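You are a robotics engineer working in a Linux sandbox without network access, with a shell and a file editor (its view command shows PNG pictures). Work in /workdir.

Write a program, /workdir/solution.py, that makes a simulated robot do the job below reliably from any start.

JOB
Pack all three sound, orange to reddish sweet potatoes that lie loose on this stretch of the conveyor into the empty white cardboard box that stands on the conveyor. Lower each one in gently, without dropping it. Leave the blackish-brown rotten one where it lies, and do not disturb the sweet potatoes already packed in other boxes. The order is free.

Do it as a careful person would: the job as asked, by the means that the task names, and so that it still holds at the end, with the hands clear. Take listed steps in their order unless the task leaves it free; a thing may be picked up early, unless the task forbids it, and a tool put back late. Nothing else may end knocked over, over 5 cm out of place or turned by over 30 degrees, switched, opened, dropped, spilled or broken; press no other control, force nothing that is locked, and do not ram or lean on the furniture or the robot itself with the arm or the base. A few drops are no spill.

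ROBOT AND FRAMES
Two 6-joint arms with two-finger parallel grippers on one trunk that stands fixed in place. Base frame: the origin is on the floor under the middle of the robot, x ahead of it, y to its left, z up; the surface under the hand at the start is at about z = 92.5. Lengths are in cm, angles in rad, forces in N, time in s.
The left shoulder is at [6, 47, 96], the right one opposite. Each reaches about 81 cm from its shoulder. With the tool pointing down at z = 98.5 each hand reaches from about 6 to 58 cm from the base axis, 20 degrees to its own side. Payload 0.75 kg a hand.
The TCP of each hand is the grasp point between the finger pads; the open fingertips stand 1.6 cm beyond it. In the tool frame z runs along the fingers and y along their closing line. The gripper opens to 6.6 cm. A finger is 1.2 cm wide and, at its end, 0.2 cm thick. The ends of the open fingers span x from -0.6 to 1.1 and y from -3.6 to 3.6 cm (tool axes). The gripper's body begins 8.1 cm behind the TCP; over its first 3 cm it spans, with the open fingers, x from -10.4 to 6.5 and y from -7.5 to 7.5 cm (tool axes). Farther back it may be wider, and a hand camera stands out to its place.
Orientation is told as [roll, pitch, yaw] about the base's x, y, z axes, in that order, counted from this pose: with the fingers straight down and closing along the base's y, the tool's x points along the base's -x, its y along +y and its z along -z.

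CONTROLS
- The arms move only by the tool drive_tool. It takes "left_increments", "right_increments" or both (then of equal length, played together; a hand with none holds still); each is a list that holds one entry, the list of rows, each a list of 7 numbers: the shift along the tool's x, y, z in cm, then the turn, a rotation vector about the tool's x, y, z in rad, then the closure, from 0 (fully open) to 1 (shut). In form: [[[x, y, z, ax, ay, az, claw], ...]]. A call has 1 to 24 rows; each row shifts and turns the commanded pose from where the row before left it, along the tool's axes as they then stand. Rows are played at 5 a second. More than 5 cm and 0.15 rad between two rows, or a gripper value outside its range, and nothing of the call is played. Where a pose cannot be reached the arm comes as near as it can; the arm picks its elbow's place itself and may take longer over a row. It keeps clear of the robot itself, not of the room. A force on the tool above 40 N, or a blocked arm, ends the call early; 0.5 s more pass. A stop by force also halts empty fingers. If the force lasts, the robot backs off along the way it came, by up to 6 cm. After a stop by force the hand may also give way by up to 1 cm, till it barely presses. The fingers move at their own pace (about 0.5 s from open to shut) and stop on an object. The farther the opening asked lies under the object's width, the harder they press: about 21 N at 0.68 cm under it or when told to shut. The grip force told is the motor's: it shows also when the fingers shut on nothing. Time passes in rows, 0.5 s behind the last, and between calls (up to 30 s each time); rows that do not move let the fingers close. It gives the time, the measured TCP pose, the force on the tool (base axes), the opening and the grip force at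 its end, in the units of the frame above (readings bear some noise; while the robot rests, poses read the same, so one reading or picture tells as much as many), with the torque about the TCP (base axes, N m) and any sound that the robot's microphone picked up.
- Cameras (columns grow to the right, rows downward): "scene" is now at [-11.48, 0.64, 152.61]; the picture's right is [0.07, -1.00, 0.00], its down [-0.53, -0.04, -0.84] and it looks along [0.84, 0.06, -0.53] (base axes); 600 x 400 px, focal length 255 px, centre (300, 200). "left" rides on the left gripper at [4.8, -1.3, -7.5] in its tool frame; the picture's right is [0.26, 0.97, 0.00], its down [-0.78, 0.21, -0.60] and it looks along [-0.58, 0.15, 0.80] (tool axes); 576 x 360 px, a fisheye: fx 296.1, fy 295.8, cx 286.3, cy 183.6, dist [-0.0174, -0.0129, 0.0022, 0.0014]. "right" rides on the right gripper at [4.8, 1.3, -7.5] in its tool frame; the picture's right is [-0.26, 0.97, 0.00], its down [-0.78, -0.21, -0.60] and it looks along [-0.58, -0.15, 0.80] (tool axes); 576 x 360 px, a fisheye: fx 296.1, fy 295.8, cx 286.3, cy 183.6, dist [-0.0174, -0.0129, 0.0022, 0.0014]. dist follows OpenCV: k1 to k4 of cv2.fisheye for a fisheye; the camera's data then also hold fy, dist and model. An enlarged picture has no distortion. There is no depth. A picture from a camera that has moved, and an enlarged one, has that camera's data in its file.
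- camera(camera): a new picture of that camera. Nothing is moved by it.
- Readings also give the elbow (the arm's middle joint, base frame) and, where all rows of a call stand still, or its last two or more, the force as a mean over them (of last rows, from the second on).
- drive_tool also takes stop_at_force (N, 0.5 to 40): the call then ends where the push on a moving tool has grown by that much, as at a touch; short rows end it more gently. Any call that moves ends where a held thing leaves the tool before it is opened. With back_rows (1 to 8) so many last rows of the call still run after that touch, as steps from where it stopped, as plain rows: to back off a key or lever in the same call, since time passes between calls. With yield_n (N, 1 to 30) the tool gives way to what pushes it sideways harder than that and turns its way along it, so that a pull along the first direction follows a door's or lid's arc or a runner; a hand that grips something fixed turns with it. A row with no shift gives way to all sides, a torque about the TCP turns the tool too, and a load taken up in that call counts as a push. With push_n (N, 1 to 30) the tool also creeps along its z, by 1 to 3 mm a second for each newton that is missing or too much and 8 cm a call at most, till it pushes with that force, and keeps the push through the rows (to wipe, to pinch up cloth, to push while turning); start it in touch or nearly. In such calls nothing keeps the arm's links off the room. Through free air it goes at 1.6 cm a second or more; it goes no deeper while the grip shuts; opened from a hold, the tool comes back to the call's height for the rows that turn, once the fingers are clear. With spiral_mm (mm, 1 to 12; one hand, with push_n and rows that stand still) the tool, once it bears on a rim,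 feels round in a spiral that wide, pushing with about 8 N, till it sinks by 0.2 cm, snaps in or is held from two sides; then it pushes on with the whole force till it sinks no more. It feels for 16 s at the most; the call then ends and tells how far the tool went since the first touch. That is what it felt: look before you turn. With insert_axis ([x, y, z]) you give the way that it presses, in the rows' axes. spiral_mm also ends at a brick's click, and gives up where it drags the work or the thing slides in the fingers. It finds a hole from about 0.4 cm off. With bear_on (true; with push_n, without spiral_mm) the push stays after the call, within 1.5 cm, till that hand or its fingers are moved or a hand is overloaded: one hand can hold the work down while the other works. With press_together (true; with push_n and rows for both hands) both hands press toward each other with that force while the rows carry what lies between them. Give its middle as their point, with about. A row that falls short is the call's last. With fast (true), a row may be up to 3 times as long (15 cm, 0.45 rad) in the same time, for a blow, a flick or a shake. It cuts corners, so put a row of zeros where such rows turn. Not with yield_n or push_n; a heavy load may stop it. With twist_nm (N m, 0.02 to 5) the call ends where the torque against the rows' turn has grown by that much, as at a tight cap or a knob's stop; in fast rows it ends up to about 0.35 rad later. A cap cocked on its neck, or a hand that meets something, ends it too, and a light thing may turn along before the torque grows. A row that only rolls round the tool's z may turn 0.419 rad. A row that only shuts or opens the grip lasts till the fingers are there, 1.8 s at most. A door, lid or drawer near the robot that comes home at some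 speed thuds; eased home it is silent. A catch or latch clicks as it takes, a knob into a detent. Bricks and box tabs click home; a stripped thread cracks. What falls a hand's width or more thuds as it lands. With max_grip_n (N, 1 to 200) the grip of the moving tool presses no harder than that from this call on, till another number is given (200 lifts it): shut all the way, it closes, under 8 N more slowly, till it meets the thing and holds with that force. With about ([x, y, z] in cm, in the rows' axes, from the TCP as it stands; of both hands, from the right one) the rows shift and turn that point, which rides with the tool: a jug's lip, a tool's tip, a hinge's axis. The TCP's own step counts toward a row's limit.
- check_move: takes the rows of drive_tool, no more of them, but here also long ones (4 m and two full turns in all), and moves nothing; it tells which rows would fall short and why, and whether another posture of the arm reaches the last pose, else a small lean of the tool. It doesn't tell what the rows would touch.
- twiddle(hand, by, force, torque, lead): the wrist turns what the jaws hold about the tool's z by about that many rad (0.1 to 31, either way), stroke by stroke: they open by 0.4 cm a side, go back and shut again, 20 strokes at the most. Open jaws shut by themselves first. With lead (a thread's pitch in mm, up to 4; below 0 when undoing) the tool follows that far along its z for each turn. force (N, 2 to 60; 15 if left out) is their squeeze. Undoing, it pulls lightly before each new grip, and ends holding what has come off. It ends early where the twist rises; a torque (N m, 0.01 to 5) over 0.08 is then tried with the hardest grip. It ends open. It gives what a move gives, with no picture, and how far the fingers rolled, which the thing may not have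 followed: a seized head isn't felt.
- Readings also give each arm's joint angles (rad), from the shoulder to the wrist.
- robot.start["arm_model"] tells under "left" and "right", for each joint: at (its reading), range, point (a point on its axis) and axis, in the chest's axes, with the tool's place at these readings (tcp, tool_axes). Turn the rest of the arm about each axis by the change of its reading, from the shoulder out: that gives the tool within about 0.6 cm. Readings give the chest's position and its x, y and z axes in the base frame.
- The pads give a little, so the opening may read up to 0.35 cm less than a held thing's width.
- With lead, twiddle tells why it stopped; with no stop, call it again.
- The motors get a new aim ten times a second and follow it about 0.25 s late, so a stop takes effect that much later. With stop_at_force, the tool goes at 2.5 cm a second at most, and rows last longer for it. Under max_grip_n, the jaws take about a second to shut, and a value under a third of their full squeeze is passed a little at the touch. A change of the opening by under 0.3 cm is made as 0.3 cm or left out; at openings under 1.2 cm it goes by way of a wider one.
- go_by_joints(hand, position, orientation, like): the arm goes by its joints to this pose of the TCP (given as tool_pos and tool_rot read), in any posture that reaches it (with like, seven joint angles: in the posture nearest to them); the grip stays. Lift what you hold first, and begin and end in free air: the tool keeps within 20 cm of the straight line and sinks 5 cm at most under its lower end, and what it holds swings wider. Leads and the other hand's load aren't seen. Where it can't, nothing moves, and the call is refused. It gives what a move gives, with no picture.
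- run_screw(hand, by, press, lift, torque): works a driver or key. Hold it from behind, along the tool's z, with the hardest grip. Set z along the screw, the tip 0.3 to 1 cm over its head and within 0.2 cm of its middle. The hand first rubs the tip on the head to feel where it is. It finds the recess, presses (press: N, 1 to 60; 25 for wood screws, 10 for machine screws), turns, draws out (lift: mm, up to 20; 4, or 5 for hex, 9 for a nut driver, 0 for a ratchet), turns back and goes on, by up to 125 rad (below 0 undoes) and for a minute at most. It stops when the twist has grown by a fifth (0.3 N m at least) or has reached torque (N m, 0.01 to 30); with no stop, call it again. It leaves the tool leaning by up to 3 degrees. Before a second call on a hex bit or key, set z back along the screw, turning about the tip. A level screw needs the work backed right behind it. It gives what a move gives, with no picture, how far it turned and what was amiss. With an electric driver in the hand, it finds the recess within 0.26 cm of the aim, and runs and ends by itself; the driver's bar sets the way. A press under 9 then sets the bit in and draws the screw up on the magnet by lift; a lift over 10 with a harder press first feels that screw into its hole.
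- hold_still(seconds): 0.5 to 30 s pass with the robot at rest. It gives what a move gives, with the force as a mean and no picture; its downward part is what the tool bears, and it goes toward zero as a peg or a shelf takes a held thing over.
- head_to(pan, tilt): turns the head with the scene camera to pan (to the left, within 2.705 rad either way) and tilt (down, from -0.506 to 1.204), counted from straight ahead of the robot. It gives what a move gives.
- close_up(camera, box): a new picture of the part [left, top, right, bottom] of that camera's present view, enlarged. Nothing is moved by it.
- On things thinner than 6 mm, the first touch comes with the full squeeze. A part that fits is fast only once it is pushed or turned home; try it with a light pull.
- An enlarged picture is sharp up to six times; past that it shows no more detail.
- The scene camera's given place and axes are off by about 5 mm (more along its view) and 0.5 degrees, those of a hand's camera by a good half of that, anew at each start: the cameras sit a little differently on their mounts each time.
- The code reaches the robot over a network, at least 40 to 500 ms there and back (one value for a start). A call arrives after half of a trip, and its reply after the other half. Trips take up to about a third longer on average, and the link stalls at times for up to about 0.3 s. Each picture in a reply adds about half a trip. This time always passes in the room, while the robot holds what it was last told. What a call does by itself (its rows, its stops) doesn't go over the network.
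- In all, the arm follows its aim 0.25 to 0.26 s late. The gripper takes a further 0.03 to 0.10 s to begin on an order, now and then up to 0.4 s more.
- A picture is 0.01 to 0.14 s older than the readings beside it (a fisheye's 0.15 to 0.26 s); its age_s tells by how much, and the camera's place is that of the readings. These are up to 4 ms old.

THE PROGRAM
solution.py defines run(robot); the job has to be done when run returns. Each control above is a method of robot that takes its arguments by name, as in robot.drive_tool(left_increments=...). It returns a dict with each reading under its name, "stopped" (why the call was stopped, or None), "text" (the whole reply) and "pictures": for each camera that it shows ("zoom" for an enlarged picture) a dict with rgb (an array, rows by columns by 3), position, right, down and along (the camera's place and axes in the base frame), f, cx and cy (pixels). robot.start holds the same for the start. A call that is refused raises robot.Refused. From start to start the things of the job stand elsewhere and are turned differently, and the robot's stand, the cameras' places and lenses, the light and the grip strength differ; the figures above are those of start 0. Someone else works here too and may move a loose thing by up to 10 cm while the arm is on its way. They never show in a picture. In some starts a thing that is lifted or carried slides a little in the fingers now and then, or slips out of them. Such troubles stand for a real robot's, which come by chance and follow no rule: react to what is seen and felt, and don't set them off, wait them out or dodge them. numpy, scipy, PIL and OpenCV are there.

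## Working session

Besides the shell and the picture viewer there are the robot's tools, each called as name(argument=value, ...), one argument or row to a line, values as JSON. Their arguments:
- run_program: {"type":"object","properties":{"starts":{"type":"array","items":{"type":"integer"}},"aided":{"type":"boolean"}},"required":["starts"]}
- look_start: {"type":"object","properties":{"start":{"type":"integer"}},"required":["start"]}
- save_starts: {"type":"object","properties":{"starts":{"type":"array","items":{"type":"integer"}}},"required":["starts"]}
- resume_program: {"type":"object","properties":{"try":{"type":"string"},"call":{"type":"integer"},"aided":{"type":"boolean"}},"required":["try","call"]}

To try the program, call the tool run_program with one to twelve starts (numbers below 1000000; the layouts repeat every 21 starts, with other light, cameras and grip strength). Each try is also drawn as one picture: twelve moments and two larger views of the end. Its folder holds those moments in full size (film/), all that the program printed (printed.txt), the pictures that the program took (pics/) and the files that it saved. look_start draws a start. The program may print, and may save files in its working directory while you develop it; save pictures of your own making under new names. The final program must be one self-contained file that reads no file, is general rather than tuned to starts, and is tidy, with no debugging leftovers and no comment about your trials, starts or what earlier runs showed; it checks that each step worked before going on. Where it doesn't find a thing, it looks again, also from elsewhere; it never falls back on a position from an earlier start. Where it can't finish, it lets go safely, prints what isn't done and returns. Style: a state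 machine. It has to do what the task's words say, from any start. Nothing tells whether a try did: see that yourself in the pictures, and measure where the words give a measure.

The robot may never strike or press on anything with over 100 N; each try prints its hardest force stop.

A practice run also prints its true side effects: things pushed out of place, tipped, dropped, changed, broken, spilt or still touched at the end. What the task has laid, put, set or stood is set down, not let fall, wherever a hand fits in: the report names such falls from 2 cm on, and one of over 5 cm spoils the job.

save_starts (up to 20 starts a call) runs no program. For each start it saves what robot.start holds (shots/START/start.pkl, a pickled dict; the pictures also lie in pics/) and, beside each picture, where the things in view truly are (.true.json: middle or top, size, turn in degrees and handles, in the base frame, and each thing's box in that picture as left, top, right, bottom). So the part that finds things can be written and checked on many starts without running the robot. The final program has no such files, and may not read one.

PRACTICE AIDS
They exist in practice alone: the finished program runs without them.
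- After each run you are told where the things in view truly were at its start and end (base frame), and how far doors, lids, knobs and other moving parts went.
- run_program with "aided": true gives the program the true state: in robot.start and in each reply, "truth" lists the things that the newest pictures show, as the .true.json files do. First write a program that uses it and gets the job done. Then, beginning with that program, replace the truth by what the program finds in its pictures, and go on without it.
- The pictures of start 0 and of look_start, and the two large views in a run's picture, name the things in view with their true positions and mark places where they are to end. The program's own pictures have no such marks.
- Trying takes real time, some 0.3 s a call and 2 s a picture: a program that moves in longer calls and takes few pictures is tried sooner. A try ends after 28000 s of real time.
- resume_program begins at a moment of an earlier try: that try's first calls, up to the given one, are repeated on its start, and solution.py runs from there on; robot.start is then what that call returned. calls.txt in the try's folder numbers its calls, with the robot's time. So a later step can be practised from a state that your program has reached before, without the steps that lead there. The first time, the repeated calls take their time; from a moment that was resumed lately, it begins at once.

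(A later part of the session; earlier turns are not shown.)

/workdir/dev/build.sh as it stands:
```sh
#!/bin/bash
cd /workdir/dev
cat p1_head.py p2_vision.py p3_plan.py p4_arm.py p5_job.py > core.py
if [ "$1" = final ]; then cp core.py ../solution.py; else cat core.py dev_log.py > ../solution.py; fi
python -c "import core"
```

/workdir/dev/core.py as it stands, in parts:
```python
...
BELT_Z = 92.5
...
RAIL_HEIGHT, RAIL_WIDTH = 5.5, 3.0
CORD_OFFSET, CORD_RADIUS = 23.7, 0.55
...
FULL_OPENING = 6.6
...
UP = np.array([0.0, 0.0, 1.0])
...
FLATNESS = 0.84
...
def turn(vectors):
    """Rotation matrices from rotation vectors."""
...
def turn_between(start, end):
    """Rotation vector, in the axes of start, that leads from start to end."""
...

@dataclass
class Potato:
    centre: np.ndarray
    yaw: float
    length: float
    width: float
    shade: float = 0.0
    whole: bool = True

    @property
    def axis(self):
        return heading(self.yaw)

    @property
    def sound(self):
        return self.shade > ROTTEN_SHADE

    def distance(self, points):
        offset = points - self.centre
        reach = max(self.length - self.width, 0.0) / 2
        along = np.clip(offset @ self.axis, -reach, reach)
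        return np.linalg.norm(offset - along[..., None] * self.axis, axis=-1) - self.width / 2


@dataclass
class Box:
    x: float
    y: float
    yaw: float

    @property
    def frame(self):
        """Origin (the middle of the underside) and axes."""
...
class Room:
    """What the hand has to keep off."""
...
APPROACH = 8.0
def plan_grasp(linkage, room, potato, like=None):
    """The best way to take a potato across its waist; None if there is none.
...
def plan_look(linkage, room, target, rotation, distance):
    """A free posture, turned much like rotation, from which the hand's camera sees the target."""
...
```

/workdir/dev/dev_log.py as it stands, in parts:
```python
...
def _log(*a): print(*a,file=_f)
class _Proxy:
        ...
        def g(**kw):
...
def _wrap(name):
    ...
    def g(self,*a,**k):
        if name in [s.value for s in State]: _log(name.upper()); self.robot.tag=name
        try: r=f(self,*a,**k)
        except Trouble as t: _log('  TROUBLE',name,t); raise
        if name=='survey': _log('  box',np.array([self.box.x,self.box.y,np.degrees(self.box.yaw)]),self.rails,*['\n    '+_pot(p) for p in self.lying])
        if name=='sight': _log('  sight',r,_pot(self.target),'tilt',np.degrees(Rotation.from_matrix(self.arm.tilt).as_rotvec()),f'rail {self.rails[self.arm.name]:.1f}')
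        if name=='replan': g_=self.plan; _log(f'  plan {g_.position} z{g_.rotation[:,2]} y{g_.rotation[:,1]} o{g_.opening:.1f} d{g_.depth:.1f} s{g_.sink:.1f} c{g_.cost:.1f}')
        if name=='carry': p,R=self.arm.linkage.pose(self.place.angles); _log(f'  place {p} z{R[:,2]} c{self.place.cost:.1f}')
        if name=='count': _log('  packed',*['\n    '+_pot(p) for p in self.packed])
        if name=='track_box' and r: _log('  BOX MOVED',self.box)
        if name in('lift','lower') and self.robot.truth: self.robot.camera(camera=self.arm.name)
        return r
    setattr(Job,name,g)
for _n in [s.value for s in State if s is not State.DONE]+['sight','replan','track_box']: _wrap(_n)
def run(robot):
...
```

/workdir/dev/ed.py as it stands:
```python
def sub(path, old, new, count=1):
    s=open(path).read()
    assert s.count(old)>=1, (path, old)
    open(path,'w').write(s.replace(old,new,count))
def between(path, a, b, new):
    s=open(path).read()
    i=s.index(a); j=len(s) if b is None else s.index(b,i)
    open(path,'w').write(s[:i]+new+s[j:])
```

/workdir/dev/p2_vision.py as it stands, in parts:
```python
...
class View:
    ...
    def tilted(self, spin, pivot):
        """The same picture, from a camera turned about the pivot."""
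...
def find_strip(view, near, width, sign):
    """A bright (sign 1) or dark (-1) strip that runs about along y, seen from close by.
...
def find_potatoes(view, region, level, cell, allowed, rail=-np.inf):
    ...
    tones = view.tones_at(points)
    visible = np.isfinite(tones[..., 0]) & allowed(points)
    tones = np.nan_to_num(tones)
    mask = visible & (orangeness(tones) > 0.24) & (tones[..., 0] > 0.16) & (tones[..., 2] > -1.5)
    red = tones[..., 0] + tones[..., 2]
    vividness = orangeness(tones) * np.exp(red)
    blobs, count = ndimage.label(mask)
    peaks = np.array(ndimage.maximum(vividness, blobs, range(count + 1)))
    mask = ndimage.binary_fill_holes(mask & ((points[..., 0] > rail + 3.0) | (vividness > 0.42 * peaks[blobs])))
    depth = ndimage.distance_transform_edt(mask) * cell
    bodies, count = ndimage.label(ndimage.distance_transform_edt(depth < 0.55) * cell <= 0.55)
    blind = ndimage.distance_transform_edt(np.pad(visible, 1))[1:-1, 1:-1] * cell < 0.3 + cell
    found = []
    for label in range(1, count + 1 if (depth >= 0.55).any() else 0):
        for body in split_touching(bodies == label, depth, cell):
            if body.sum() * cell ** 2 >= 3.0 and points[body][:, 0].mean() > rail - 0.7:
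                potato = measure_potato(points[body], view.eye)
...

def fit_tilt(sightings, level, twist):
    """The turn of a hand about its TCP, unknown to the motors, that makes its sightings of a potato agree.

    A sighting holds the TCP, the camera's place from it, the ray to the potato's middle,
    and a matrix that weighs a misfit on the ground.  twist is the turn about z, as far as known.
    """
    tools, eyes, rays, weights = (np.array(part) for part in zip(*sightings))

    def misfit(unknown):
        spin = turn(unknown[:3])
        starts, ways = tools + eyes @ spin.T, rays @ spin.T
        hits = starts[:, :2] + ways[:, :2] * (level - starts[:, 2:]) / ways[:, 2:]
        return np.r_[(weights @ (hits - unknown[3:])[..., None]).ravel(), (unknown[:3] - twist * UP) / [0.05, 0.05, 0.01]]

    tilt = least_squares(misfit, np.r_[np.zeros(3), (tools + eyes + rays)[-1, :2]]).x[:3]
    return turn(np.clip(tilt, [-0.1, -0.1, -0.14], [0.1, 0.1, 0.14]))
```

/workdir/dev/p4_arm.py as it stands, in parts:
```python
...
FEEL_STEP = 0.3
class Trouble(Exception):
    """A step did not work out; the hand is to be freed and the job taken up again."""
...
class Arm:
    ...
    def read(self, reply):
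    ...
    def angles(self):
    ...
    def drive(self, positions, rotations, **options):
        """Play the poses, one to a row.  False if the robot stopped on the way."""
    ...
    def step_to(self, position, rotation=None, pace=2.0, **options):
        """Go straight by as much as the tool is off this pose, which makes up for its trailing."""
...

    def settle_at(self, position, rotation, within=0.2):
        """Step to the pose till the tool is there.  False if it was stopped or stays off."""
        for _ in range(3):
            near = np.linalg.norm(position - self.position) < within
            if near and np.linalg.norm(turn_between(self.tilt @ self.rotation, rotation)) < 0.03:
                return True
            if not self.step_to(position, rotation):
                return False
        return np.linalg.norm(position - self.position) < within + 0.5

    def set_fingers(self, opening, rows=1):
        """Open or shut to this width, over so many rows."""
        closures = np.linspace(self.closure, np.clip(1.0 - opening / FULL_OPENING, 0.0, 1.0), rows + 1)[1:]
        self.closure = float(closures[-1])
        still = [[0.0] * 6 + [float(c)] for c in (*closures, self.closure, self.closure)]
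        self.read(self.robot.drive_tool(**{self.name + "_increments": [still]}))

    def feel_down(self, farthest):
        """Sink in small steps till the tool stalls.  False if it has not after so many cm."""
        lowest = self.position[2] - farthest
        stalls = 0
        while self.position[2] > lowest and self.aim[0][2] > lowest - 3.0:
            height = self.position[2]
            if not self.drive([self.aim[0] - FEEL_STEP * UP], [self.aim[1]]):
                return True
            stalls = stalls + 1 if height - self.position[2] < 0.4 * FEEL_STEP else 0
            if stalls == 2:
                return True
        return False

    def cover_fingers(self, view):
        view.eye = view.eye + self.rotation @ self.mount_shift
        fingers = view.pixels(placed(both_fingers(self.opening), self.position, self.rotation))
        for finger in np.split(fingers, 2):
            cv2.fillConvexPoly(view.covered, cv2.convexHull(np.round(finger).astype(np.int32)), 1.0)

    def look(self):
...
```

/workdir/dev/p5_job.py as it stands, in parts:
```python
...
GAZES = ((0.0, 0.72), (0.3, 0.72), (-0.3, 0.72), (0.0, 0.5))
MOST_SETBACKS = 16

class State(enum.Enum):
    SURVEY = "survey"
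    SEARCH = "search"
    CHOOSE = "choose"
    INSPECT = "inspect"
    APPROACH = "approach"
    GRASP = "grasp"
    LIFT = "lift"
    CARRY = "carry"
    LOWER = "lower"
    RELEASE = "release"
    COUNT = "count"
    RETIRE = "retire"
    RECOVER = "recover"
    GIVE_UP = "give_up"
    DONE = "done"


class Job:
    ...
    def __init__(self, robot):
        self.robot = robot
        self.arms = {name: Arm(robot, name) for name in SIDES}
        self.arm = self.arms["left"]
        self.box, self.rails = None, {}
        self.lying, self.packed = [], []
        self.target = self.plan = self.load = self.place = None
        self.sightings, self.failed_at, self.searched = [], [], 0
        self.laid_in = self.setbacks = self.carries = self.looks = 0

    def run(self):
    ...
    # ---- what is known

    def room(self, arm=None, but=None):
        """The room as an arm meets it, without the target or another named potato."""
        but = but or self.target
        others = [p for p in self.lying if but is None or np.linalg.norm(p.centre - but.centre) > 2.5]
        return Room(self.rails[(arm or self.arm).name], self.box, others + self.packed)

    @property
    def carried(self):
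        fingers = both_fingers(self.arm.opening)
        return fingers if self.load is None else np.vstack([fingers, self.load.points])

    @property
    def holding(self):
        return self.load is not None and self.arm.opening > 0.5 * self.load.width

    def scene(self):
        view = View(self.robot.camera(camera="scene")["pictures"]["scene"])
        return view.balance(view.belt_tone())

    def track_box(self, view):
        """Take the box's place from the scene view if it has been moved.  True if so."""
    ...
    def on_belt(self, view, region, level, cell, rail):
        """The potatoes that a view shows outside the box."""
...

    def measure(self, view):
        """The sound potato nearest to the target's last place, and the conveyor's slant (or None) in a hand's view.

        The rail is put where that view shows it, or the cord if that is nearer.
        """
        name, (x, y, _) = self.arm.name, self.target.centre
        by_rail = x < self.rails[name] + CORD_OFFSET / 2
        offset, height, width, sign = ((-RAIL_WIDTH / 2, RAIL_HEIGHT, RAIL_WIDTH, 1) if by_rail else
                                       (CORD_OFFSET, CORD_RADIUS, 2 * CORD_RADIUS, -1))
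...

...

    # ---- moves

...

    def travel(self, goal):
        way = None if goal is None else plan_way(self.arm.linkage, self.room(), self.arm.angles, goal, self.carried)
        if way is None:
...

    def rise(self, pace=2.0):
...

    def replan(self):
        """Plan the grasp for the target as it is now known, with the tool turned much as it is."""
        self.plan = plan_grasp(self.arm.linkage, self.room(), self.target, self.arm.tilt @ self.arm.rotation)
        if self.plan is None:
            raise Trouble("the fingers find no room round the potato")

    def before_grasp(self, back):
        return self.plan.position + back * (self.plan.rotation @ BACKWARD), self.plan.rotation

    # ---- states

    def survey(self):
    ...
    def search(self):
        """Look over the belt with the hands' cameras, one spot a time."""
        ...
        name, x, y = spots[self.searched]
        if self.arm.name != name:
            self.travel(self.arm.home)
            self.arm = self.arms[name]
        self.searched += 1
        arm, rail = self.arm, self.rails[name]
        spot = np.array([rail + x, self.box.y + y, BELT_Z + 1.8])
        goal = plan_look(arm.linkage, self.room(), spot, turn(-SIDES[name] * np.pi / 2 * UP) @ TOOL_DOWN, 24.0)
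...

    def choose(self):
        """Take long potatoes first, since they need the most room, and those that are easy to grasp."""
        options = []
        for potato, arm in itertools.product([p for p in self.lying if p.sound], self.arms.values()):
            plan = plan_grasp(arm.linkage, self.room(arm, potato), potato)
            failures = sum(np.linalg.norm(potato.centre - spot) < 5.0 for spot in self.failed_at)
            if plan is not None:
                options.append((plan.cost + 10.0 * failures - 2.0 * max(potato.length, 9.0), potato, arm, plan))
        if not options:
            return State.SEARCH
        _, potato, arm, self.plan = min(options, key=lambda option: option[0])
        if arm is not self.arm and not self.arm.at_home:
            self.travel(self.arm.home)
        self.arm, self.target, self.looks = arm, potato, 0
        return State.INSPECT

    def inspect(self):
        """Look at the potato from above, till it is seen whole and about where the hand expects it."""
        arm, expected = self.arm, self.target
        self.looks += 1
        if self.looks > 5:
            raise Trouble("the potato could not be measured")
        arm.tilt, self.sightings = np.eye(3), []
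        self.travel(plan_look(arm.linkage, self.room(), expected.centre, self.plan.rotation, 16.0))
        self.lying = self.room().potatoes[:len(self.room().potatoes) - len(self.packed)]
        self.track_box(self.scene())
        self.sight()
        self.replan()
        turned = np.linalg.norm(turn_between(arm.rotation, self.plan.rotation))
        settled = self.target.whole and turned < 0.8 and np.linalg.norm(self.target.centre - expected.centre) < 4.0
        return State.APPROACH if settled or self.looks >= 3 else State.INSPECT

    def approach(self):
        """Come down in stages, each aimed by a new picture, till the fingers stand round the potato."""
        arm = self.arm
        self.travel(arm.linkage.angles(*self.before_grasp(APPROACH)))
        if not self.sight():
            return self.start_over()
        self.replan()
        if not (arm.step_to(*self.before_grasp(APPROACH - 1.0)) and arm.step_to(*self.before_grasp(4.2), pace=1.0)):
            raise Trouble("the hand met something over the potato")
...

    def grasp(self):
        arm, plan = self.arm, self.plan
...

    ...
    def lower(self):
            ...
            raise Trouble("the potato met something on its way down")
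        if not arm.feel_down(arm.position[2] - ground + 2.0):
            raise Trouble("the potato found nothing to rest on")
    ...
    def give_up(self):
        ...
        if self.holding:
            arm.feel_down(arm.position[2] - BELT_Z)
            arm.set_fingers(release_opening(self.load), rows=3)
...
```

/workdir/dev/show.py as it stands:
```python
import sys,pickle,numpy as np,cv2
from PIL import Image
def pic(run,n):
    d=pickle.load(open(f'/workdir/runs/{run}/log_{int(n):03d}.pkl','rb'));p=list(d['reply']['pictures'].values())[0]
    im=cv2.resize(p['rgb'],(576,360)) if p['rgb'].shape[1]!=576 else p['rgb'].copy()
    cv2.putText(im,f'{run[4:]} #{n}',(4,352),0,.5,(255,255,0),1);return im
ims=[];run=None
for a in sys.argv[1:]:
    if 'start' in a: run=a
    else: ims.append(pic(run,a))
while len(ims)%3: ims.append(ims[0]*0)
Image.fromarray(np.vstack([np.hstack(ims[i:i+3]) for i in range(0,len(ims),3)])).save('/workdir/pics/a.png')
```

```bash
cd /workdir/dev; python - <<'EOF'
from ed import *
sub('p2_vision.py','vividness > 0.42','vividness > 0.33')
between('p2_vision.py','def fit_tilt',None,'''@dataclass
class Sighting:
    """A potato as a hand's camera saw it.  The eye counts from the TCP; all is as the motors tell it."""

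    position: np.ndarray
    rotation: np.ndarray
    eye: np.ndarray
    ray: np.ndarray
    potato: Potato

    def misfit(self, spin, centre, rotation):
        """How far along and across the potato the turned ray misses its middle, over what is to be expected."""
        eye, ray = self.position + spin @ self.eye, spin @ self.ray
        miss = eye + ray * (centre[2] - eye[2]) / ray[2] - centre
        doubt = 0.08 + 1.5 * np.linalg.norm(turn_between(self.rotation, rotation))
        axis = self.potato.axis
        return [miss @ axis / (doubt + (0.12 if self.potato.whole else 20.0)), miss @ np.cross(UP, axis) / doubt]


def fit_tilt(sightings, twist):
    """The turn of a hand about its TCP that makes its sightings agree, given the part of it about z."""
    last = sightings[-1]

    def misfit(unknown):
        spin, centre = turn([*unknown[:2], twist]), np.append(unknown[2:], last.potato.centre[2])
        return np.r_[np.ravel([s.misfit(spin, centre, last.rotation) for s in sightings]), unknown[:2] / 0.05]

    lean = least_squares(misfit, np.r_[0.0, 0.0, last.potato.centre[:2]]).x[:2]
    return turn([*np.clip(lean, -0.1, 0.1), twist])


''')
between('p4_arm.py','    def settle_at','    def set_fingers','')
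between('p4_arm.py','    def feel_down','    def cover_fingers','''    def feel_down(self, expected):
        """Sink in small steps till the tool stalls.  False if it has not well under the expected height."""
        stalls = 0
        while self.position[2] > expected - 2.0:
            height = self.position[2]
            if not self.drive([self.aim[0] - FEEL_STEP * UP], [self.aim[1]]):
                return True
            stalls = stalls + 1 if height - self.position[2] < 0.4 * FEEL_STEP else 0
            # Friction alone can hold the tool for a step or two, so an early stall has to last longer.
            if stalls >= (2 if height < expected + 0.4 else 3):
                return True
        return False

''')
between('p5_job.py','    def room(self','    @property\n    def carried','''    @property
    def room(self):
        return Room(self.rails[self.arm.name], self.box, self.lying + self.packed)

''')
between('p5_job.py','    def measure(self','    # ---- moves','''    def track_conveyor(self, view):
        """Find the rail in a hand's view, or the cord if that is nearer to the target.

        Its slant tells how the hand is truly turned about z.  False if it is not seen.
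        """
        arm, (x, y, _) = self.arm, self.target.centre
        offset, height, width, sign = CORD_OFFSET, CORD_RADIUS, 2 * CORD_RADIUS, -1
        if x < self.rails[arm.name] + CORD_OFFSET / 2:
            offset, height, width, sign = -RAIL_WIDTH / 2, RAIL_HEIGHT, RAIL_WIDTH, 1
        strip = find_strip(view, (self.rails[arm.name] + offset, y, BELT_Z + height), width, sign)
        if strip is None:
            return False
        arm.tilt = turn(strip[1] * UP)
        self.rails[arm.name] = strip[0] + strip[1] * (arm.position[1] - y) - offset
        return True

    def measure(self, view):
        """The sound potato nearest to the target's last place in a hand's view.  The others are noted."""
        view = view.tilted(self.arm.tilt, self.arm.position)
        x, y, _ = last = self.target.centre
        level = BELT_Z + np.clip(FLATNESS * self.target.width / 2, 1.5, 2.0)
        found = self.on_belt(view, (x - 22, x + 22, y - 22, y + 22), level, 0.15, self.rails[self.arm.name])
        near = [p for p in found if p.sound and np.linalg.norm(p.centre - last) < 13.0]
        if not near:
            raise Trouble("the potato is not where it was")
        seen = min(near, key=lambda p: np.linalg.norm(p.centre - last))
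        fresh = [p for p in found if p.whole or p is seen]
        self.lying = ([p for p in self.lying if all(q.distance(p.centre) > 1.0 for q in fresh)]
                      + [p for p in fresh if p is not seen])
        return seen

    def note(self, view, potato):
        eye = view.eye - self.arm.position
        ray = self.arm.tilt.T @ (potato.centre - self.arm.position) - eye
        self.sightings.append(Sighting(self.arm.position, self.arm.rotation, eye, ray, potato))

    def sight_again(self):
        """Measure the target from nearer, and with it the hand's true tilt.  False if it has been moved."""
        arm, known = self.arm, self.target
        across = np.cross(UP, known.axis)
        view = arm.look()
        self.target = self.measure(view)
        shift = self.target.centre - known.centre
        if abs(shift @ across) > 1.5 or abs(shift @ known.axis) > 2.5 or abs(self.target.axis @ across) > 0.35:
            return False
        self.note(view, self.target)
        arm.tilt = fit_tilt(self.sightings, turn_between(np.eye(3), arm.tilt)[2])
        self.target = self.measure(view)
        if known.whole and not self.target.whole:
            self.target = replace(known, centre=known.centre + across * ((self.target.centre - known.centre) @ across))
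        if self.rail_seen:
            self.rails[arm.name] += self.target.centre[0] - known.centre[0]
        return True

''')
s=open('p5_job.py').read().replace('self.room()','self.room');open('p5_job.py','w').write(s)
sub('p5_job.py','''self.searched = [], [], 0
''','''self.searched = [], [], 0
        self.rail_seen = False
''')
between('p5_job.py','    def replan','    def before_grasp','''    def replan(self):
        """Plan the grasp for the target as it is now known.  Gives the angle by which the tool has yet to turn."""
        rotation = self.arm.tilt @ self.arm.rotation
        self.looks += 1
        self.plan = plan_grasp(self.arm.linkage, self.room, self.target, rotation)
        if self.plan is None or self.looks > MOST_LOOKS:
            raise Trouble("no way was found to take the potato as it lies")
        return np.linalg.norm(turn_between(rotation, self.plan.rotation))

''')
sub('p5_job.py','MOST_SETBACKS = 16','MOST_LOOKS = 9\nMOST_SETBACKS = 16')
sub('p5_job.py','''    GRASP = "grasp"''','''    DESCEND = "descend"
    GRASP = "grasp"''')
between('p5_job.py','    def choose','    def grasp','''    def choose(self):
        """Take long potatoes first, since they need the most room, and those that are easy to grasp."""
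        options = []
        for potato, arm in itertools.product([p for p in self.lying if p.sound], self.arms.values()):
            others = [p for p in self.lying if p is not potato]
            plan = plan_grasp(arm.linkage, Room(self.rails[arm.name], self.box, others), potato)
            failures = sum(np.linalg.norm(potato.centre - spot) < 5.0 for spot in self.failed_at)
            if plan is not None:
                cost = plan.cost + 10.0 * failures - 2.0 * max(potato.length, 9.0)
                options.append((cost, arm, potato, others, plan))
        if not options:
            return State.SEARCH
        _, arm, self.target, self.lying, self.plan = min(options, key=lambda option: option[0])
        self.take_over(arm)
        self.looks = 0
        return State.INSPECT

    def inspect(self):
        """Look at the potato from above, till it is seen whole by a hand that is turned for the grasp."""
        arm, expected = self.arm, self.target.centre
        self.travel(plan_look(arm.linkage, self.room, expected, self.plan.rotation, 16.0))
        self.track_box(self.scene())
        view = arm.look()
        arm.tilt, self.sightings = np.eye(3), []
        self.rail_seen = self.track_conveyor(view)
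        self.target = self.measure(view)
        self.note(view, self.target)
        settled = self.replan() < 0.5 and self.target.whole and np.linalg.norm(self.target.centre - expected) < 4.0
        return State.APPROACH if settled or self.looks >= 3 else State.INSPECT

    def approach(self):
        """Go to the head of the straight way in, and aim anew from there."""
        self.travel(self.arm.linkage.angles(*self.before_grasp(APPROACH)))
        if not self.sight_again():
            return self.start_over()
        return State.DESCEND if self.replan() < 0.35 else State.APPROACH

    def descend(self):
        """Come in with a last look just over the potato, till the fingers stand round it."""
        arm, planned_for = self.arm, self.target.centre
        for back in (6.5, 4.2):
            if not arm.step_to(*self.before_grasp(back), pace=1.0):
                raise Trouble("the hand met something over the potato")
        if not self.sight_again():
            return self.start_over()
        self.plan.position = self.plan.position + (self.target.centre - planned_for) * [1, 1, 0]
        if self.plan.opening < FULL_OPENING:
            arm.set_fingers(self.plan.opening)
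        for back in (2.8, 1.5, 0.6, 0.0):
            if not arm.step_to(*self.before_grasp(back), pace=0.8) or self.short_of(back) > 1.0:
                break
        if self.short_of(0.0) > 1.0:
            raise Trouble("the fingers did not get down beside the potato")
        return State.GRASP

''')
sub('p5_job.py','''    # ---- states
''','''    def short_of(self, back):
        """How far the tool stands above that point of the way in, or to a finger's side of it."""
        miss = (self.before_grasp(back)[0] - self.arm.position) @ self.plan.rotation
        return max(miss[2], abs(miss[1]))

    def start_over(self):
        self.rise()
        self.replan()
        return State.INSPECT

    def take_over(self, arm):
        """Let this arm work, once the other is back home."""
        if arm is not self.arm and not self.arm.at_home:
            self.travel(self.arm.home)
        self.arm = arm

    # ---- states
''')
sub('p5_job.py','''        if self.arm.name != name:
            self.travel(self.arm.home)
            self.arm = self.arms[name]
        self.searched += 1
''','''        self.searched += 1
        self.take_over(self.arms[name])
''')
sub('p5_job.py','arm.feel_down(arm.position[2] - ground + 2.0)','arm.feel_down(ground)')
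sub('p5_job.py','arm.feel_down(arm.position[2] - BELT_Z)','arm.feel_down(BELT_Z + 2.0)')
sub('dev_log.py',"if name=='sight': _log(","if name in('sight_again','inspect'): _log(")
sub('dev_log.py',"['sight','replan'","['sight_again','replan'")
sub('dev_log.py',"{self.rails[self.arm.name]:.1f}')","{self.rails[self.arm.name]:.1f}',self.rail_seen)")
sub('dev_log.py',"if name in('lift','lower') and","if name in('lift','lower','grasp') and")
EOF
./build.sh
cat > summ.py <<'EOF'
"""short digest of traces"""
import sys,re,glob,numpy as np
for run in sorted(sum([glob.glob('/workdir/runs/'+a) for a in sys.argv[1:]],[]),key=lambda r:int(r.split('start')[1])):
    L=open(run+'/trace.txt').read().split('\n');out=[];pos=None;known={};state=''
    for i,l in enumerate(L):
        if l and l[0]!=' ': 
            state=l; 
            if l=='INSPECT' or l=='APPROACH': out.append(l[0])
            if l in('SEARCH','RECOVER','GIVE_UP'): out.append(l)
        m=re.search(r' p\[(.*?)\] e.*F\[(.*?)\] w(\S+) g(\S+) ?(.*)',l)
        if m:
            pos=np.array(eval(m[1]));w=float(m[3])
            if m[5].strip(): out.append(f'<{l.split()[0]} {state} {m[5].strip()[:110]}>')
        m=re.search(r' o(\S+) d(\S+) s(\S+) c(\S+)$',l)
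        if m and 'plan' in l: plan=f'd{m[2]}c{m[4]}'
        if 'TROUBLE' in l or 'BOX MOVED' in l: out.append(l.strip()[:90])
        if 'sight False' in l: out.append('MOVED')
        if 'camera' in l and pos is not None and state in('LIFT','LOWER','GRASP'):
            T=[(np.array(eval(a)),t) for a,t in re.findall(r'\|swe (\[.*?\]) y\S+ t(\d+)',l)]
            if state=='GRASP': out.append(f'{plan} w{w:.1f}'+(f' push{min(np.linalg.norm(T[0][0]-k) for k in seen):.1f}' if T else ''))
            elif T:
                c,t=min(T,key=lambda t:np.linalg.norm(t[0]-pos))
                out.append(f'dz{c[2]-pos[2]:.1f}' if state=='LIFT' else f'z{c[2]:.1f}t{t} |')
        if 'camera' in l: 
            seen=(seen if i>3 else [])+[np.array(eval(a)) for a in re.findall(r'\|swe (\[.*?\])',l)]
    print(run.split('/')[-1],' '.join(out))
EOF
python summ.py '008_*'
```

```text
008_start0 I I A dz0.1 z95.1t2 | I A dz0.1 z95.3t3 | I A dz-0.6 z95.9t3 |
008_start1 I A dz-0.8 z95.2t11 | I A dz-0.2 z95.3t4 | I A dz-0.2 z96.3t16 |
008_start2 I A dz-0.2 BOX MOVED Box(x=np.float64(50.56319662980553), y=np.float64(1.991957038593804), yaw=np.flo BOX MOVED Box(x=np.float64(49.63211020318602), y=np.float64(0.8022260095988536), yaw=np.fl BOX MOVED Box(x=np.float64(49.00783333589294), y=np.float64(-0.05346211299519847), yaw=np. z95.1t1 | I A dz-0.4 z95.4t3 | I A MOVED I I A dz-1.4 z95.9t24 |
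008_start5 I A dz-0.1 z95.1t2 | I A dz0.0 z95.7t9 | I A dz-0.5 z95.4t21 |
008_start9 I A dz0.0 z95.1t3 | I A dz-0.2 z95.8t6 | I A dz-0.5 z95.3t14 |
008_start14 I A dz0.0 z95.2t2 | I A dz-0.3 z95.4t6 | I A dz-0.6 z95.9t19 |
```

run_program(
  starts=[23,24,25,27,28,29,31,32,33,34],
  aided=true,
)

```text
start 23: the program ran to its end; ended at 147 s after 103 calls; force stops 0; side effects: none; picture: runs/009_start23/film.png
truly, at the start (base frame, cm): sweet potato middle [46.0, -31.0, 94.1], turned -4.0 degrees; empty sweet potato box middle [48.2, 0.0, 100.3], turned 90.0 degrees; sweet potato middle [36.2, 35.4, 94.4], turned 68.0 degrees; sweet potato middle [52.8, 29.6, 94.4], turned 131.0 degrees; rotten sweet potato middle [76.8, 28.1, 94.1], turned 161.0 degrees
truly, at the end (base frame, cm): sweet potato middle [45.9, -6.4, 95.1], turned 46.0 degrees; empty sweet potato box middle [48.2, 0.0, 100.3], turned 90.0 degrees; sweet potato middle [54.9, 7.3, 95.8], turned 147.0 degrees; sweet potato middle [45.7, 7.3, 95.4], turned -45.0 degrees; rotten sweet potato middle [76.8, 28.1, 94.1], turned 161.0 degrees
All 3 sound sweet potatoes are in the box.

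start 24: the program ran to its end; ended at 139 s after 99 calls; force stops 0; side effects: none; picture: runs/009_start24/film.png
truly, at the start (base frame, cm): sweet potato middle [41.4, -36.4, 94.1], turned 172.0 degrees; empty sweet potato box middle [48.2, 0.0, 100.3], turned 90.0 degrees; sweet potato middle [40.1, 42.0, 94.4], turned 137.0 degrees; sweet potato middle [52.8, 29.6, 94.4], turned 131.0 degrees; rotten sweet potato middle [67.0, 28.4, 94.1], turned -54.0 degrees
truly, at the end (base frame, cm): sweet potato middle [45.9, -10.6, 95.1], turned -133.0 degrees; empty sweet potato box middle [48.2, 0.0, 100.3], turned 90.0 degrees; sweet potato middle [45.5, 9.5, 95.3], turned 137.0 degrees; sweet potato middle [56.6, 7.0, 95.9], turned -41.0 degrees; rotten sweet potato middle [67.0, 28.4, 94.1], turned -54.0 degrees
All 3 sound sweet potatoes are in the box.

start 25: the program ran to its end; ended at 148 s after 104 calls; force stops 0; side effects: none; picture: runs/009_start25/film.png
truly, at the start (base frame, cm): sweet potato middle [43.4, -38.4, 94.1], turned 24.0 degrees; empty sweet potato box middle [48.2, 0.0, 100.3], turned 90.0 degrees; sweet potato middle [46.6, 42.5, 94.4], turned -42.0 degrees; sweet potato middle [52.8, 29.6, 94.4], turned 131.0 degrees; rotten sweet potato middle [87.5, 25.3, 94.1], turned 107.0 degrees
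truly, at the end (base frame, cm): sweet potato middle [46.4, -6.1, 95.1], turned 43.0 degrees; empty sweet potato box middle [48.2, 0.0, 100.3], turned 90.0 degrees; sweet potato middle [44.6, 7.7, 95.3], turned -48.0 degrees; sweet potato middle [54.1, 5.6, 95.8], turned 137.0 degrees; rotten sweet potato middle [87.5, 25.3, 94.1], turned 107.0 degrees
All 3 sound sweet potatoes are in the box.

start 27: the program ran to its end; ended at 972 s after 573 calls; force stops 0; side effects: none; picture: runs/009_start27/film.png
truly, at the start (base frame, cm): sweet potato middle [45.2, -34.4, 94.1], turned -117.0 degrees; empty sweet potato box middle [48.2, -5.0, 100.3], turned 90.0 degrees; sweet potato middle [47.1, 37.0, 94.4], turned 110.0 degrees; sweet potato middle [52.8, 24.6, 94.4], turned 131.0 degrees; rotten sweet potato middle [81.0, 25.3, 94.1], turned -82.0 degrees
truly, at the end (base frame, cm): sweet potato middle [47.4, -4.8, 95.2], turned -138.0 degrees; empty sweet potato box middle [48.2, -5.0, 100.3], turned 90.0 degrees; sweet potato middle [47.8, 3.0, 95.5], turned 133.0 degrees; sweet potato middle [51.4, 24.3, 94.4], turned 45.0 degrees; rotten sweet potato middle [81.0, 25.3, 94.1], turned -82.0 degrees
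RELEASE: the potato was not laid into the box
RELEASE: the potato was not laid into the box
RELEASE: the potato was not laid into the box
RELEASE: the potato was not laid into the box
RELEASE: the potato was not laid into the box
RELEASE: the potato was not laid into the box
RELEASE: the potato was not laid into the box
RELEASE: the potato was not laid into the box
RELEASE: the potato was not laid into the box
RELEASE: the potato was not laid into the box
RELEASE: the potato was not laid into the box
RELEASE: the potato was not laid into the box
RELEASE: the potato was not laid into the box
RELEASE: the potato was not laid into the box
RELEASE: the potato was not laid into the box
RELEASE: the potato was not laid into the box
Not done: 1 of 3 sound sweet potatoes were seen in the box.

start 28: the program ran to its end; ended at 143 s after 100 calls; force stops 0; side effects: none; picture: runs/009_start28/film.png
truly, at the start (base frame, cm): sweet potato middle [41.9, -29.8, 94.1], turned -142.0 degrees; empty sweet potato box middle [48.2, 0.0, 100.3], turned 90.0 degrees; sweet potato middle [42.8, 30.0, 94.4], turned -95.0 degrees; sweet potato middle [52.8, 29.6, 94.4], turned 131.0 degrees
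truly, at the end (base frame, cm): sweet potato middle [47.7, -5.6, 95.2], turned -135.0 degrees; empty sweet potato box middle [48.2, 0.0, 100.3], turned 90.0 degrees; sweet potato middle [44.9, 9.3, 95.3], turned 133.0 degrees; sweet potato middle [55.7, 7.5, 95.9], turned 139.0 degrees; rotten sweet potato middle [71.0, 17.5, 94.1], turned 163.0 degrees
All 3 sound sweet potatoes are in the box.

start 29: the program ran to its end; ended at 135 s after 100 calls; force stops 0; side effects: none; picture: runs/009_start29/film.png
truly, at the start (base frame, cm): sweet potato middle [40.8, -39.4, 94.1], turned -43.0 degrees; empty sweet potato box middle [48.2, 0.0, 100.3], turned 90.0 degrees; sweet potato middle [37.9, 37.5, 94.4], turned 101.0 degrees; sweet potato middle [52.8, 29.6, 94.4], turned 131.0 degrees; rotten sweet potato middle [75.7, 35.2, 94.1], turned 28.0 degrees
truly, at the end (base frame, cm): sweet potato middle [45.6, -7.6, 95.1], turned 44.0 degrees; empty sweet potato box middle [48.2, 0.0, 100.3], turned 90.0 degrees; sweet potato middle [44.7, 9.1, 95.3], turned 134.0 degrees; sweet potato middle [55.7, 6.0, 95.9], turned -47.0 degrees; rotten sweet potato middle [75.7, 35.2, 94.1], turned 28.0 degrees
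All 3 sound sweet potatoes are in the box.

start 31: the program ran to its end; ended at 160 s after 102 calls; force stops 0; side effects: none; picture: runs/009_start31/film.png
truly, at the start (base frame, cm): sweet potato middle [57.7, -29.2, 94.1], turned -104.0 degrees; empty sweet potato box middle [53.2, 5.0, 100.3], turned 90.0 degrees; sweet potato middle [44.4, 35.5, 94.4], turned -78.0 degrees; sweet potato middle [57.8, 34.6, 94.4], turned 131.0 degrees
truly, at the end (base frame, cm): sweet potato middle [52.3, -3.4, 95.2], turned -137.0 degrees; empty sweet potato box middle [53.2, 5.0, 100.3], turned 90.0 degrees; sweet potato middle [60.6, 9.8, 95.8], turned 149.0 degrees; sweet potato middle [50.4, 12.2, 95.4], turned 138.0 degrees
All 3 sound sweet potatoes are in the box.

start 32: the program ran to its end; ended at 159 s after 102 calls; force stops 0; side effects: none; picture: runs/009_start32/film.png
truly, at the start (base frame, cm): sweet potato middle [47.7, -35.1, 94.1], turned -9.0 degrees; empty sweet potato box middle [53.2, 0.0, 100.3], turned 90.0 degrees; sweet potato middle [48.0, 38.0, 94.4], turned 117.0 degrees; sweet potato middle [57.8, 29.6, 94.4], turned 131.0 degrees; rotten sweet potato middle [92.7, 22.1, 94.1], turned 16.0 degrees
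truly, at the end (base frame, cm): sweet potato middle [51.1, -7.3, 95.1], turned 1.0 degrees; empty sweet potato box middle [53.2, 0.0, 100.3], turned 90.0 degrees; sweet potato middle [51.3, 6.1, 95.4], turned 137.0 degrees; sweet potato middle [59.7, 5.7, 95.8], turned 156.0 degrees; rotten sweet potato middle [92.7, 22.1, 94.1], turned 16.0 degrees
All 3 sound sweet potatoes are in the box.

start 33: the program ran to its end; ended at 186 s after 102 calls; force stops 0; side effects: none; picture: runs/009_start33/film.png
truly, at the start (base frame, cm): sweet potato middle [50.4, -42.4, 94.1], turned 146.0 degrees; empty sweet potato box middle [48.2, -5.0, 100.3], turned 90.0 degrees; sweet potato middle [38.9, 36.4, 94.4], turned -35.0 degrees; sweet potato middle [52.8, 24.6, 94.4], turned 131.0 degrees; rotten sweet potato middle [74.7, 17.8, 94.1], turned -67.0 degrees
truly, at the end (base frame, cm): sweet potato middle [44.0, -10.4, 95.0], turned -132.0 degrees; empty sweet potato box middle [48.5, -5.1, 100.4], turned 90.0 degrees; sweet potato middle [45.2, 5.2, 95.3], turned -44.0 degrees; sweet potato middle [55.0, -0.2, 95.8], turned 168.0 degrees; rotten sweet potato middle [74.7, 17.8, 94.1], turned -67.0 degrees
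All 3 sound sweet potatoes are in the box.

start 34: the program ran to its end; ended at 132 s after 106 calls; force stops 0; side effects: none; picture: runs/009_start34/film.png
truly, at the start (base frame, cm): sweet potato middle [37.7, -23.5, 94.1], turned 17.0 degrees; empty sweet potato box middle [43.2, 5.0, 100.3], turned 90.0 degrees; sweet potato middle [39.0, 43.8, 94.4], turned -6.0 degrees; sweet potato middle [47.8, 34.6, 94.4], turned 131.0 degrees; rotten sweet potato middle [67.7, 38.6, 94.1], turned -23.0 degrees
truly, at the end (base frame, cm): sweet potato middle [41.6, -5.2, 95.1], turned 45.0 degrees; empty sweet potato box middle [43.2, 5.0, 100.3], turned 90.0 degrees; sweet potato middle [43.1, 11.1, 95.5], turned -48.0 degrees; sweet potato middle [39.2, 4.7, 95.3], turned 116.0 degrees; rotten sweet potato middle [67.7, 38.6, 94.1], turned -23.0 degrees
All 3 sound sweet potatoes are in the box.
```

```bash
cd /workdir/dev; sed -i "s/if name=='track_box' and r: _log('  BOX MOVED',self.box)/if name=='track_box' and r: _log('  BOX MOVED',np.array([self.box.x,self.box.y,np.degrees(self.box.yaw)]))/" dev_log.py; python summ.py '009_*' | sed 's/np.float64//g' | cut -c1-520; cd ../runs; grep -A3 -E 'packed|  box ' 009_start27/trace.txt | grep -v '#' | head -34; grep -n 'emp' 009_start33/trace.txt | cut -c1-200
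```

```text
009_start23 I A d1.3c0.1 w3.4 push0.2 dz-0.1 z95.1t2 | I A d1.3c0.3 w4.1 push0.4 dz-0.1 z95.4t6 | I A d0.5c7.5 w4.4 push0.1 dz-0.9 z95.9t13 |
009_start24 I A d1.3c0.1 w3.5 push0.2 dz-0.2 z95.1t3 | I A d1.5c0.1 w4.2 push0.1 dz0.1 z95.4t0 | I A d1.6c0.3 w4.0 push0.1 dz0.3 z96.2t10 |
009_start25 I A d1.3c0.1 w3.5 push0.1 dz-0.1 z95.2t2 | I A d1.5c0.1 w4.1 push0.2 dz0.3 z95.3t3 | I A d1.3c1.0 w4.2 push0.3 dz-0.5 z95.8t10 |
009_start27 I A d1.0c1.0 w3.7 push0.1 dz-0.5 z95.2t2 | I A d1.6c0.1 w4.1 push0.1 dz0.2 z95.5t8 | I A d1.3c0.4 w4.2 push0.1 dz-1.1 z94.4t3 | TROUBLE release the potato was not laid into the box RECOVER I A d1.6c0.2 w4.1 dz0.1 z94.4t0 | TROUBLE release the potato was not laid into the box RECOVER I A d1.6c0.1 w4.3 push0.1 dz-0.9 z94.5t7 | <#162 RELEASE left hand out of reach, approached as far as the arm can: row 1 (row 1: the arm can't take that pose from this> TROUBLE release the potato was not laid into the box RE
009_start28 I A d1.2c0.4 w3.5 push0.1 dz-0.3 z95.2t2 | I A d1.3c0.2 w4.2 push0.2 dz0.0 z95.4t6 | I A d1.3c0.2 w4.1 dz0.2 z95.9t16 |
009_start29 I A d1.3c0.1 w3.5 dz-0.1 z95.1t2 | I A d1.1c1.1 w4.3 push0.5 dz-0.3 z95.4t11 | I A d1.6c0.3 w4.1 push0.2 dz-0.0 z96.7t25 |
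009_start31 I A d1.1c0.5 w3.6 push0.3 dz-0.5 z95.3t11 | I A d1.3c0.2 w4.1 push0.1 dz0.1 z95.4t6 | I A d1.3c0.3 w4.2 push0.1 dz-0.5 z95.9t14 |
009_start32 I A d1.3c0.1 w3.4 dz0.0 z95.5t9 | I A d1.5c0.1 w4.1 push0.1 dz0.2 z95.4t10 | I A d1.4c0.4 w4.1 push0.1 dz-0.2 z95.9t19 |
009_start33 I A d1.4c0.1 w3.4 push0.1 dz0.2 z95.1t2 | I A d1.3c0.1 w4.1 dz-0.1 z95.4t7 | I A d1.5c0.4 w4.1 push0.2 dz-0.1 z95.9t27 |
009_start34 I A d0.9c0.8 w3.6 push0.2 dz-0.7 z95.2t8 | I A d1.5c0.0 w4.1 push0.2 dz0.0 z95.5t1 | I I A d0.6c2.8 w3.8 push0.5 dz-0.8 z95.6t13 |
  box [50.44 -5.35 -0.32] {'left': 34.3, 'right': 34.5} 
    [ 46.11 -36.43  94.3 ] y57 10.5x3.7 s0.08* 
    [49.03 36.47 94.3 ] y110 7.9x4.4 s0.27 
    [55.11 23.92 94.3 ] y133 8.2x4.7 s0.45 
--
  packed 
    [47.38 -7.3  95.41] y-136 12.7x3.6 s0.05
RETIRE
--
  box [50.44 -5.35 -0.32] {'left': 34.3, 'right': 34.5} 
    [49.02 36.48 94.3 ] y110 8.0x4.4 s0.27 
    [55.11 23.92 94.3 ] y133 8.2x4.7 s0.45 
    [83.17 25.43 94.3 ] y95 8.3x3.3 s-0.34
--
  packed 
    [48.64 -2.45 95.41] y72 16.3x8.2 s0.00
RETIRE
--
  box [50.44 -5.35 -0.32] {'left': 34.3, 'right': 34.5} 
    [55.11 23.92 94.3 ] y132 8.3x4.7 s0.45 
    [83.19 25.42 94.3 ] y95 8.3x3.3 s-0.34
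CHOOSE
--
  packed 
    [48.66 -2.52 95.41] y72 16.4x8.2 s-0.00
RETIRE
--
  box [50.44 -5.35 -0.32] {'left': 34.3, 'right': 34.5} 
    [53.72 24.   94.3 ] y-137 8.0x4.6 s0.54 
    [83.2  25.43 94.3 ] y96 8.3x3.4 s-0.34
CHOOSE
--
  packed 
    [48.67 -2.5  95.41] y72 16.4x8.2 s-0.00
2:  #2 camera scene |swe [50.4, -42.4, 94.1] y146.0 t1 |emp [48.2, -5.0, 100.3] y90.0 t3 |swe [38.9, 36.4, 94.4] y-35.0 t0 |swe [52.8, 24.6, 94.4] y131.0 t0 |rot [74.7, 17.8, 94.1] y-67.0 t0
53:  #32 camera right |swe [44.0, -10.4, 95.0] y-132.0 t3 |emp [48.5, -5.1, 100.4] y90.0 t3
```

```bash
cd /workdir/runs; sed -n 3,6p 009_start33/trace.txt; sed -n 33,53p 009_start33/trace.txt | cut -c1-190; grep -n 'camera left' 009_start27/trace.txt | head -9 | cut -c1-120;  grep -B3 'LOWER' 009_start27/trace.txt | grep place | head -3; cd ../dev; python show.py 009_start27 $(grep -B1 '  packed' ../runs/009_start27/trace.txt | grep -o '#[0-9]*' | head -2 | tr -d '#') 2 009_start33 2 $(grep -A9 -m1 CARRY ../runs/009_start33/trace.txt | grep 'camera scene' | grep -o '#[0-9]*' | tr -d '#')  $(grep -B1 -m1 RELEASE ../runs/009_start33/trace.txt | grep -o '#[0-9]*' | tr -d '#')
```

```text
  box [48.5  -4.33  0.01] {'left': 33.0, 'right': 32.5} 
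    [38.86 37.24 94.3 ] y124 6.9x4.3 s0.23 
    [ 49.94 -41.42  94.3 ] y147 13.1x4.0 s0.33 
    [53.14 24.89 94.3 ] y132 8.0x4.7 s0.41 
  #17 t26.8 r 8r p[51.84, -43.27, 100.14] e[ 0.04  0.08 -1.72] q[ 4.5 31.4 59.   0.2 89.6 40.7] dq[ 0.1  1.8  0.5 -0.1 -0.2  0.3] F[-3.4, 0.0, -9.7] w3.4 g33.0 
  #18 camera right |swe [50.4, -42.4, 100.3] y146.0 t2
CARRY
  #19 t31.8 r 15r p[42.52, -10.9, 113.7] e[-0.07 -0.08 -0.39] q[44.7 33.3 34.6  0.  92.1 -0.3] dq[ 0.1  0.1  0.5 -0.4  0.2  0.2] F[-12.2, -12.4, -9.7] w3.4 g32.5 
  #20 camera scene |swe [41.6, -12.5, 113.0] y-132.0 t21
  place [44.78 -8.66 95.35] z[ 0. -0. -1.] c0.0
LOWER
  #21 t36.0 r 12r p[44.84, -8.67, 96.18] e[ 0.05 -0.02  0.07] q[44.7 52.6 34.6  0.  92.1 -0.3] dq[ 0.1  0.2 -0.4 -0.4  0.3  0.1] F[2.2, 2.3, 5.0] w3.4 g32.7 
  #22 t37.3 r 1r p[44.86, -8.65, 95.83] e[0.07 0.   0.02] q[44.7 52.5 35.2  0.  91.5 -0.3] dq[ 0.1  0.4 -0.7 -0.4  0.5  0.1] F[3.8, 3.8, 6.4] w3.4 g33.4 
  #23 t38.5 r 1r p[44.85, -8.63, 95.56] e[0.06 0.02 0.05] q[44.7 52.5 35.8  0.  90.9 -0.3] dq[ 0.1  0.4 -0.8 -0.4  0.6  0.1] F[2.0, 3.3, 6.3] w3.4 g32.7 
  #24 t39.7 r 1r p[44.87, -8.64, 95.17] e[ 0.08  0.01 -0.04] q[44.7 52.5 36.5 -0.  90.3 -0.3] dq[ 0.1  0.6 -1.  -0.4  0.7  0.1] F[5.9, 7.2, 8.4] w3.4 g33.2 
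  #25 t40.9 r 1r p[44.89, -8.63, 95.14] e[0.1  0.02 0.23] q[44.7 52.5 37.   0.  89.7 -0.3] dq[ 0.1  0.5 -1.4 -0.5  1.1  0.2] F[11.0, 10.8, 14.9] w3.4 g32.7 
  #26 t42.1 r 1r p[44.9, -8.63, 95.13] e[0.11 0.02 0.52] q[44.7 52.5 37.6  0.  89.1 -0.3] dq[ 0.1  0.4 -1.8 -0.5  1.5  0.3] F[13.4, 14.0, 19.1] w3.4 g32.8 
  #27 camera right |swe [43.9, -10.4, 95.1] y-132.0 t2
RELEASE
  #28 t44.9 r 5r p[44.62, -8.25, 95.17] e[-0.17  0.4   0.56] q[44.7 52.5 37.6  0.  89.1 -0.3] dq[ 0.5  0.1 -1.2 -0.2  0.7  0.3] F[12.8, 16.5, 18.7] w5.05 g0.0 
  #29 t48.0 r 10r p[43.02, -10.29, 111.94] e[ 0.43  0.53 -2.15] q[44.7 33.3 34.6  0.  92.1 -0.3] dq[ 0.3  2.7 -0.7 -0.5  0.7  0.1] F[12.6, 12.1, 5.0] w5.11 g0.1 
COUNT
  #30 t49.6 r 3r p[43.0, -10.33, 112.08] e[ 0.41  0.49 -2.01] q[44.7 33.3 34.6  0.  92.1 -0.3] dq[ 0.3  2.6 -0.6 -0.5  0.6  0. ] F[-0.3, -0.7, -7.6] w6.59 g0.0 
  #31 t52.3 r 9r p[42.7, -19.85, 119.07] e[-0.02  0.22 -0.12] q[ 35.8  34.2  20.2   1.2 114.2 -53.6] dq[ 0.5  1.  -1.5 -0.7  1.   0.4] F[-18.6, -13.6, -19.5] w6.59 g0.0 
  #32 camera right |swe [44.0, -10.4, 95.0] y-132.0 t3 |emp [48.5, -5.1, 100.4] y90.0 t3
68:  #38 camera left
73:  #40 camera left
79:  #43 camera left
87:  #49 camera left |swe [47.2, 37.0, 94.4] y111.0 t0
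90:  #51 camera left |swe [47.1, 37.0, 100.5] y111.0 t2
102:  #60 camera left |swe [47.3, -4.8, 95.2] y-138.0 t3 |swe [47.8, 3.0, 95.5] y133.0 t8
109:  #65 camera left |swe [47.4, -4.8, 95.2] y-138.0 t3
123:  #71 camera left
128:  #73 camera left
  place [48.04 -5.24 95.83] z[ 0.14  0.14 -0.98] c0.1
  place [48.16  2.   95.7 ] z[ 0.2  -0.22 -0.96] c0.9
  place [51.48 24.1  94.71] z[ 0. -0. -1.] c0.3
```

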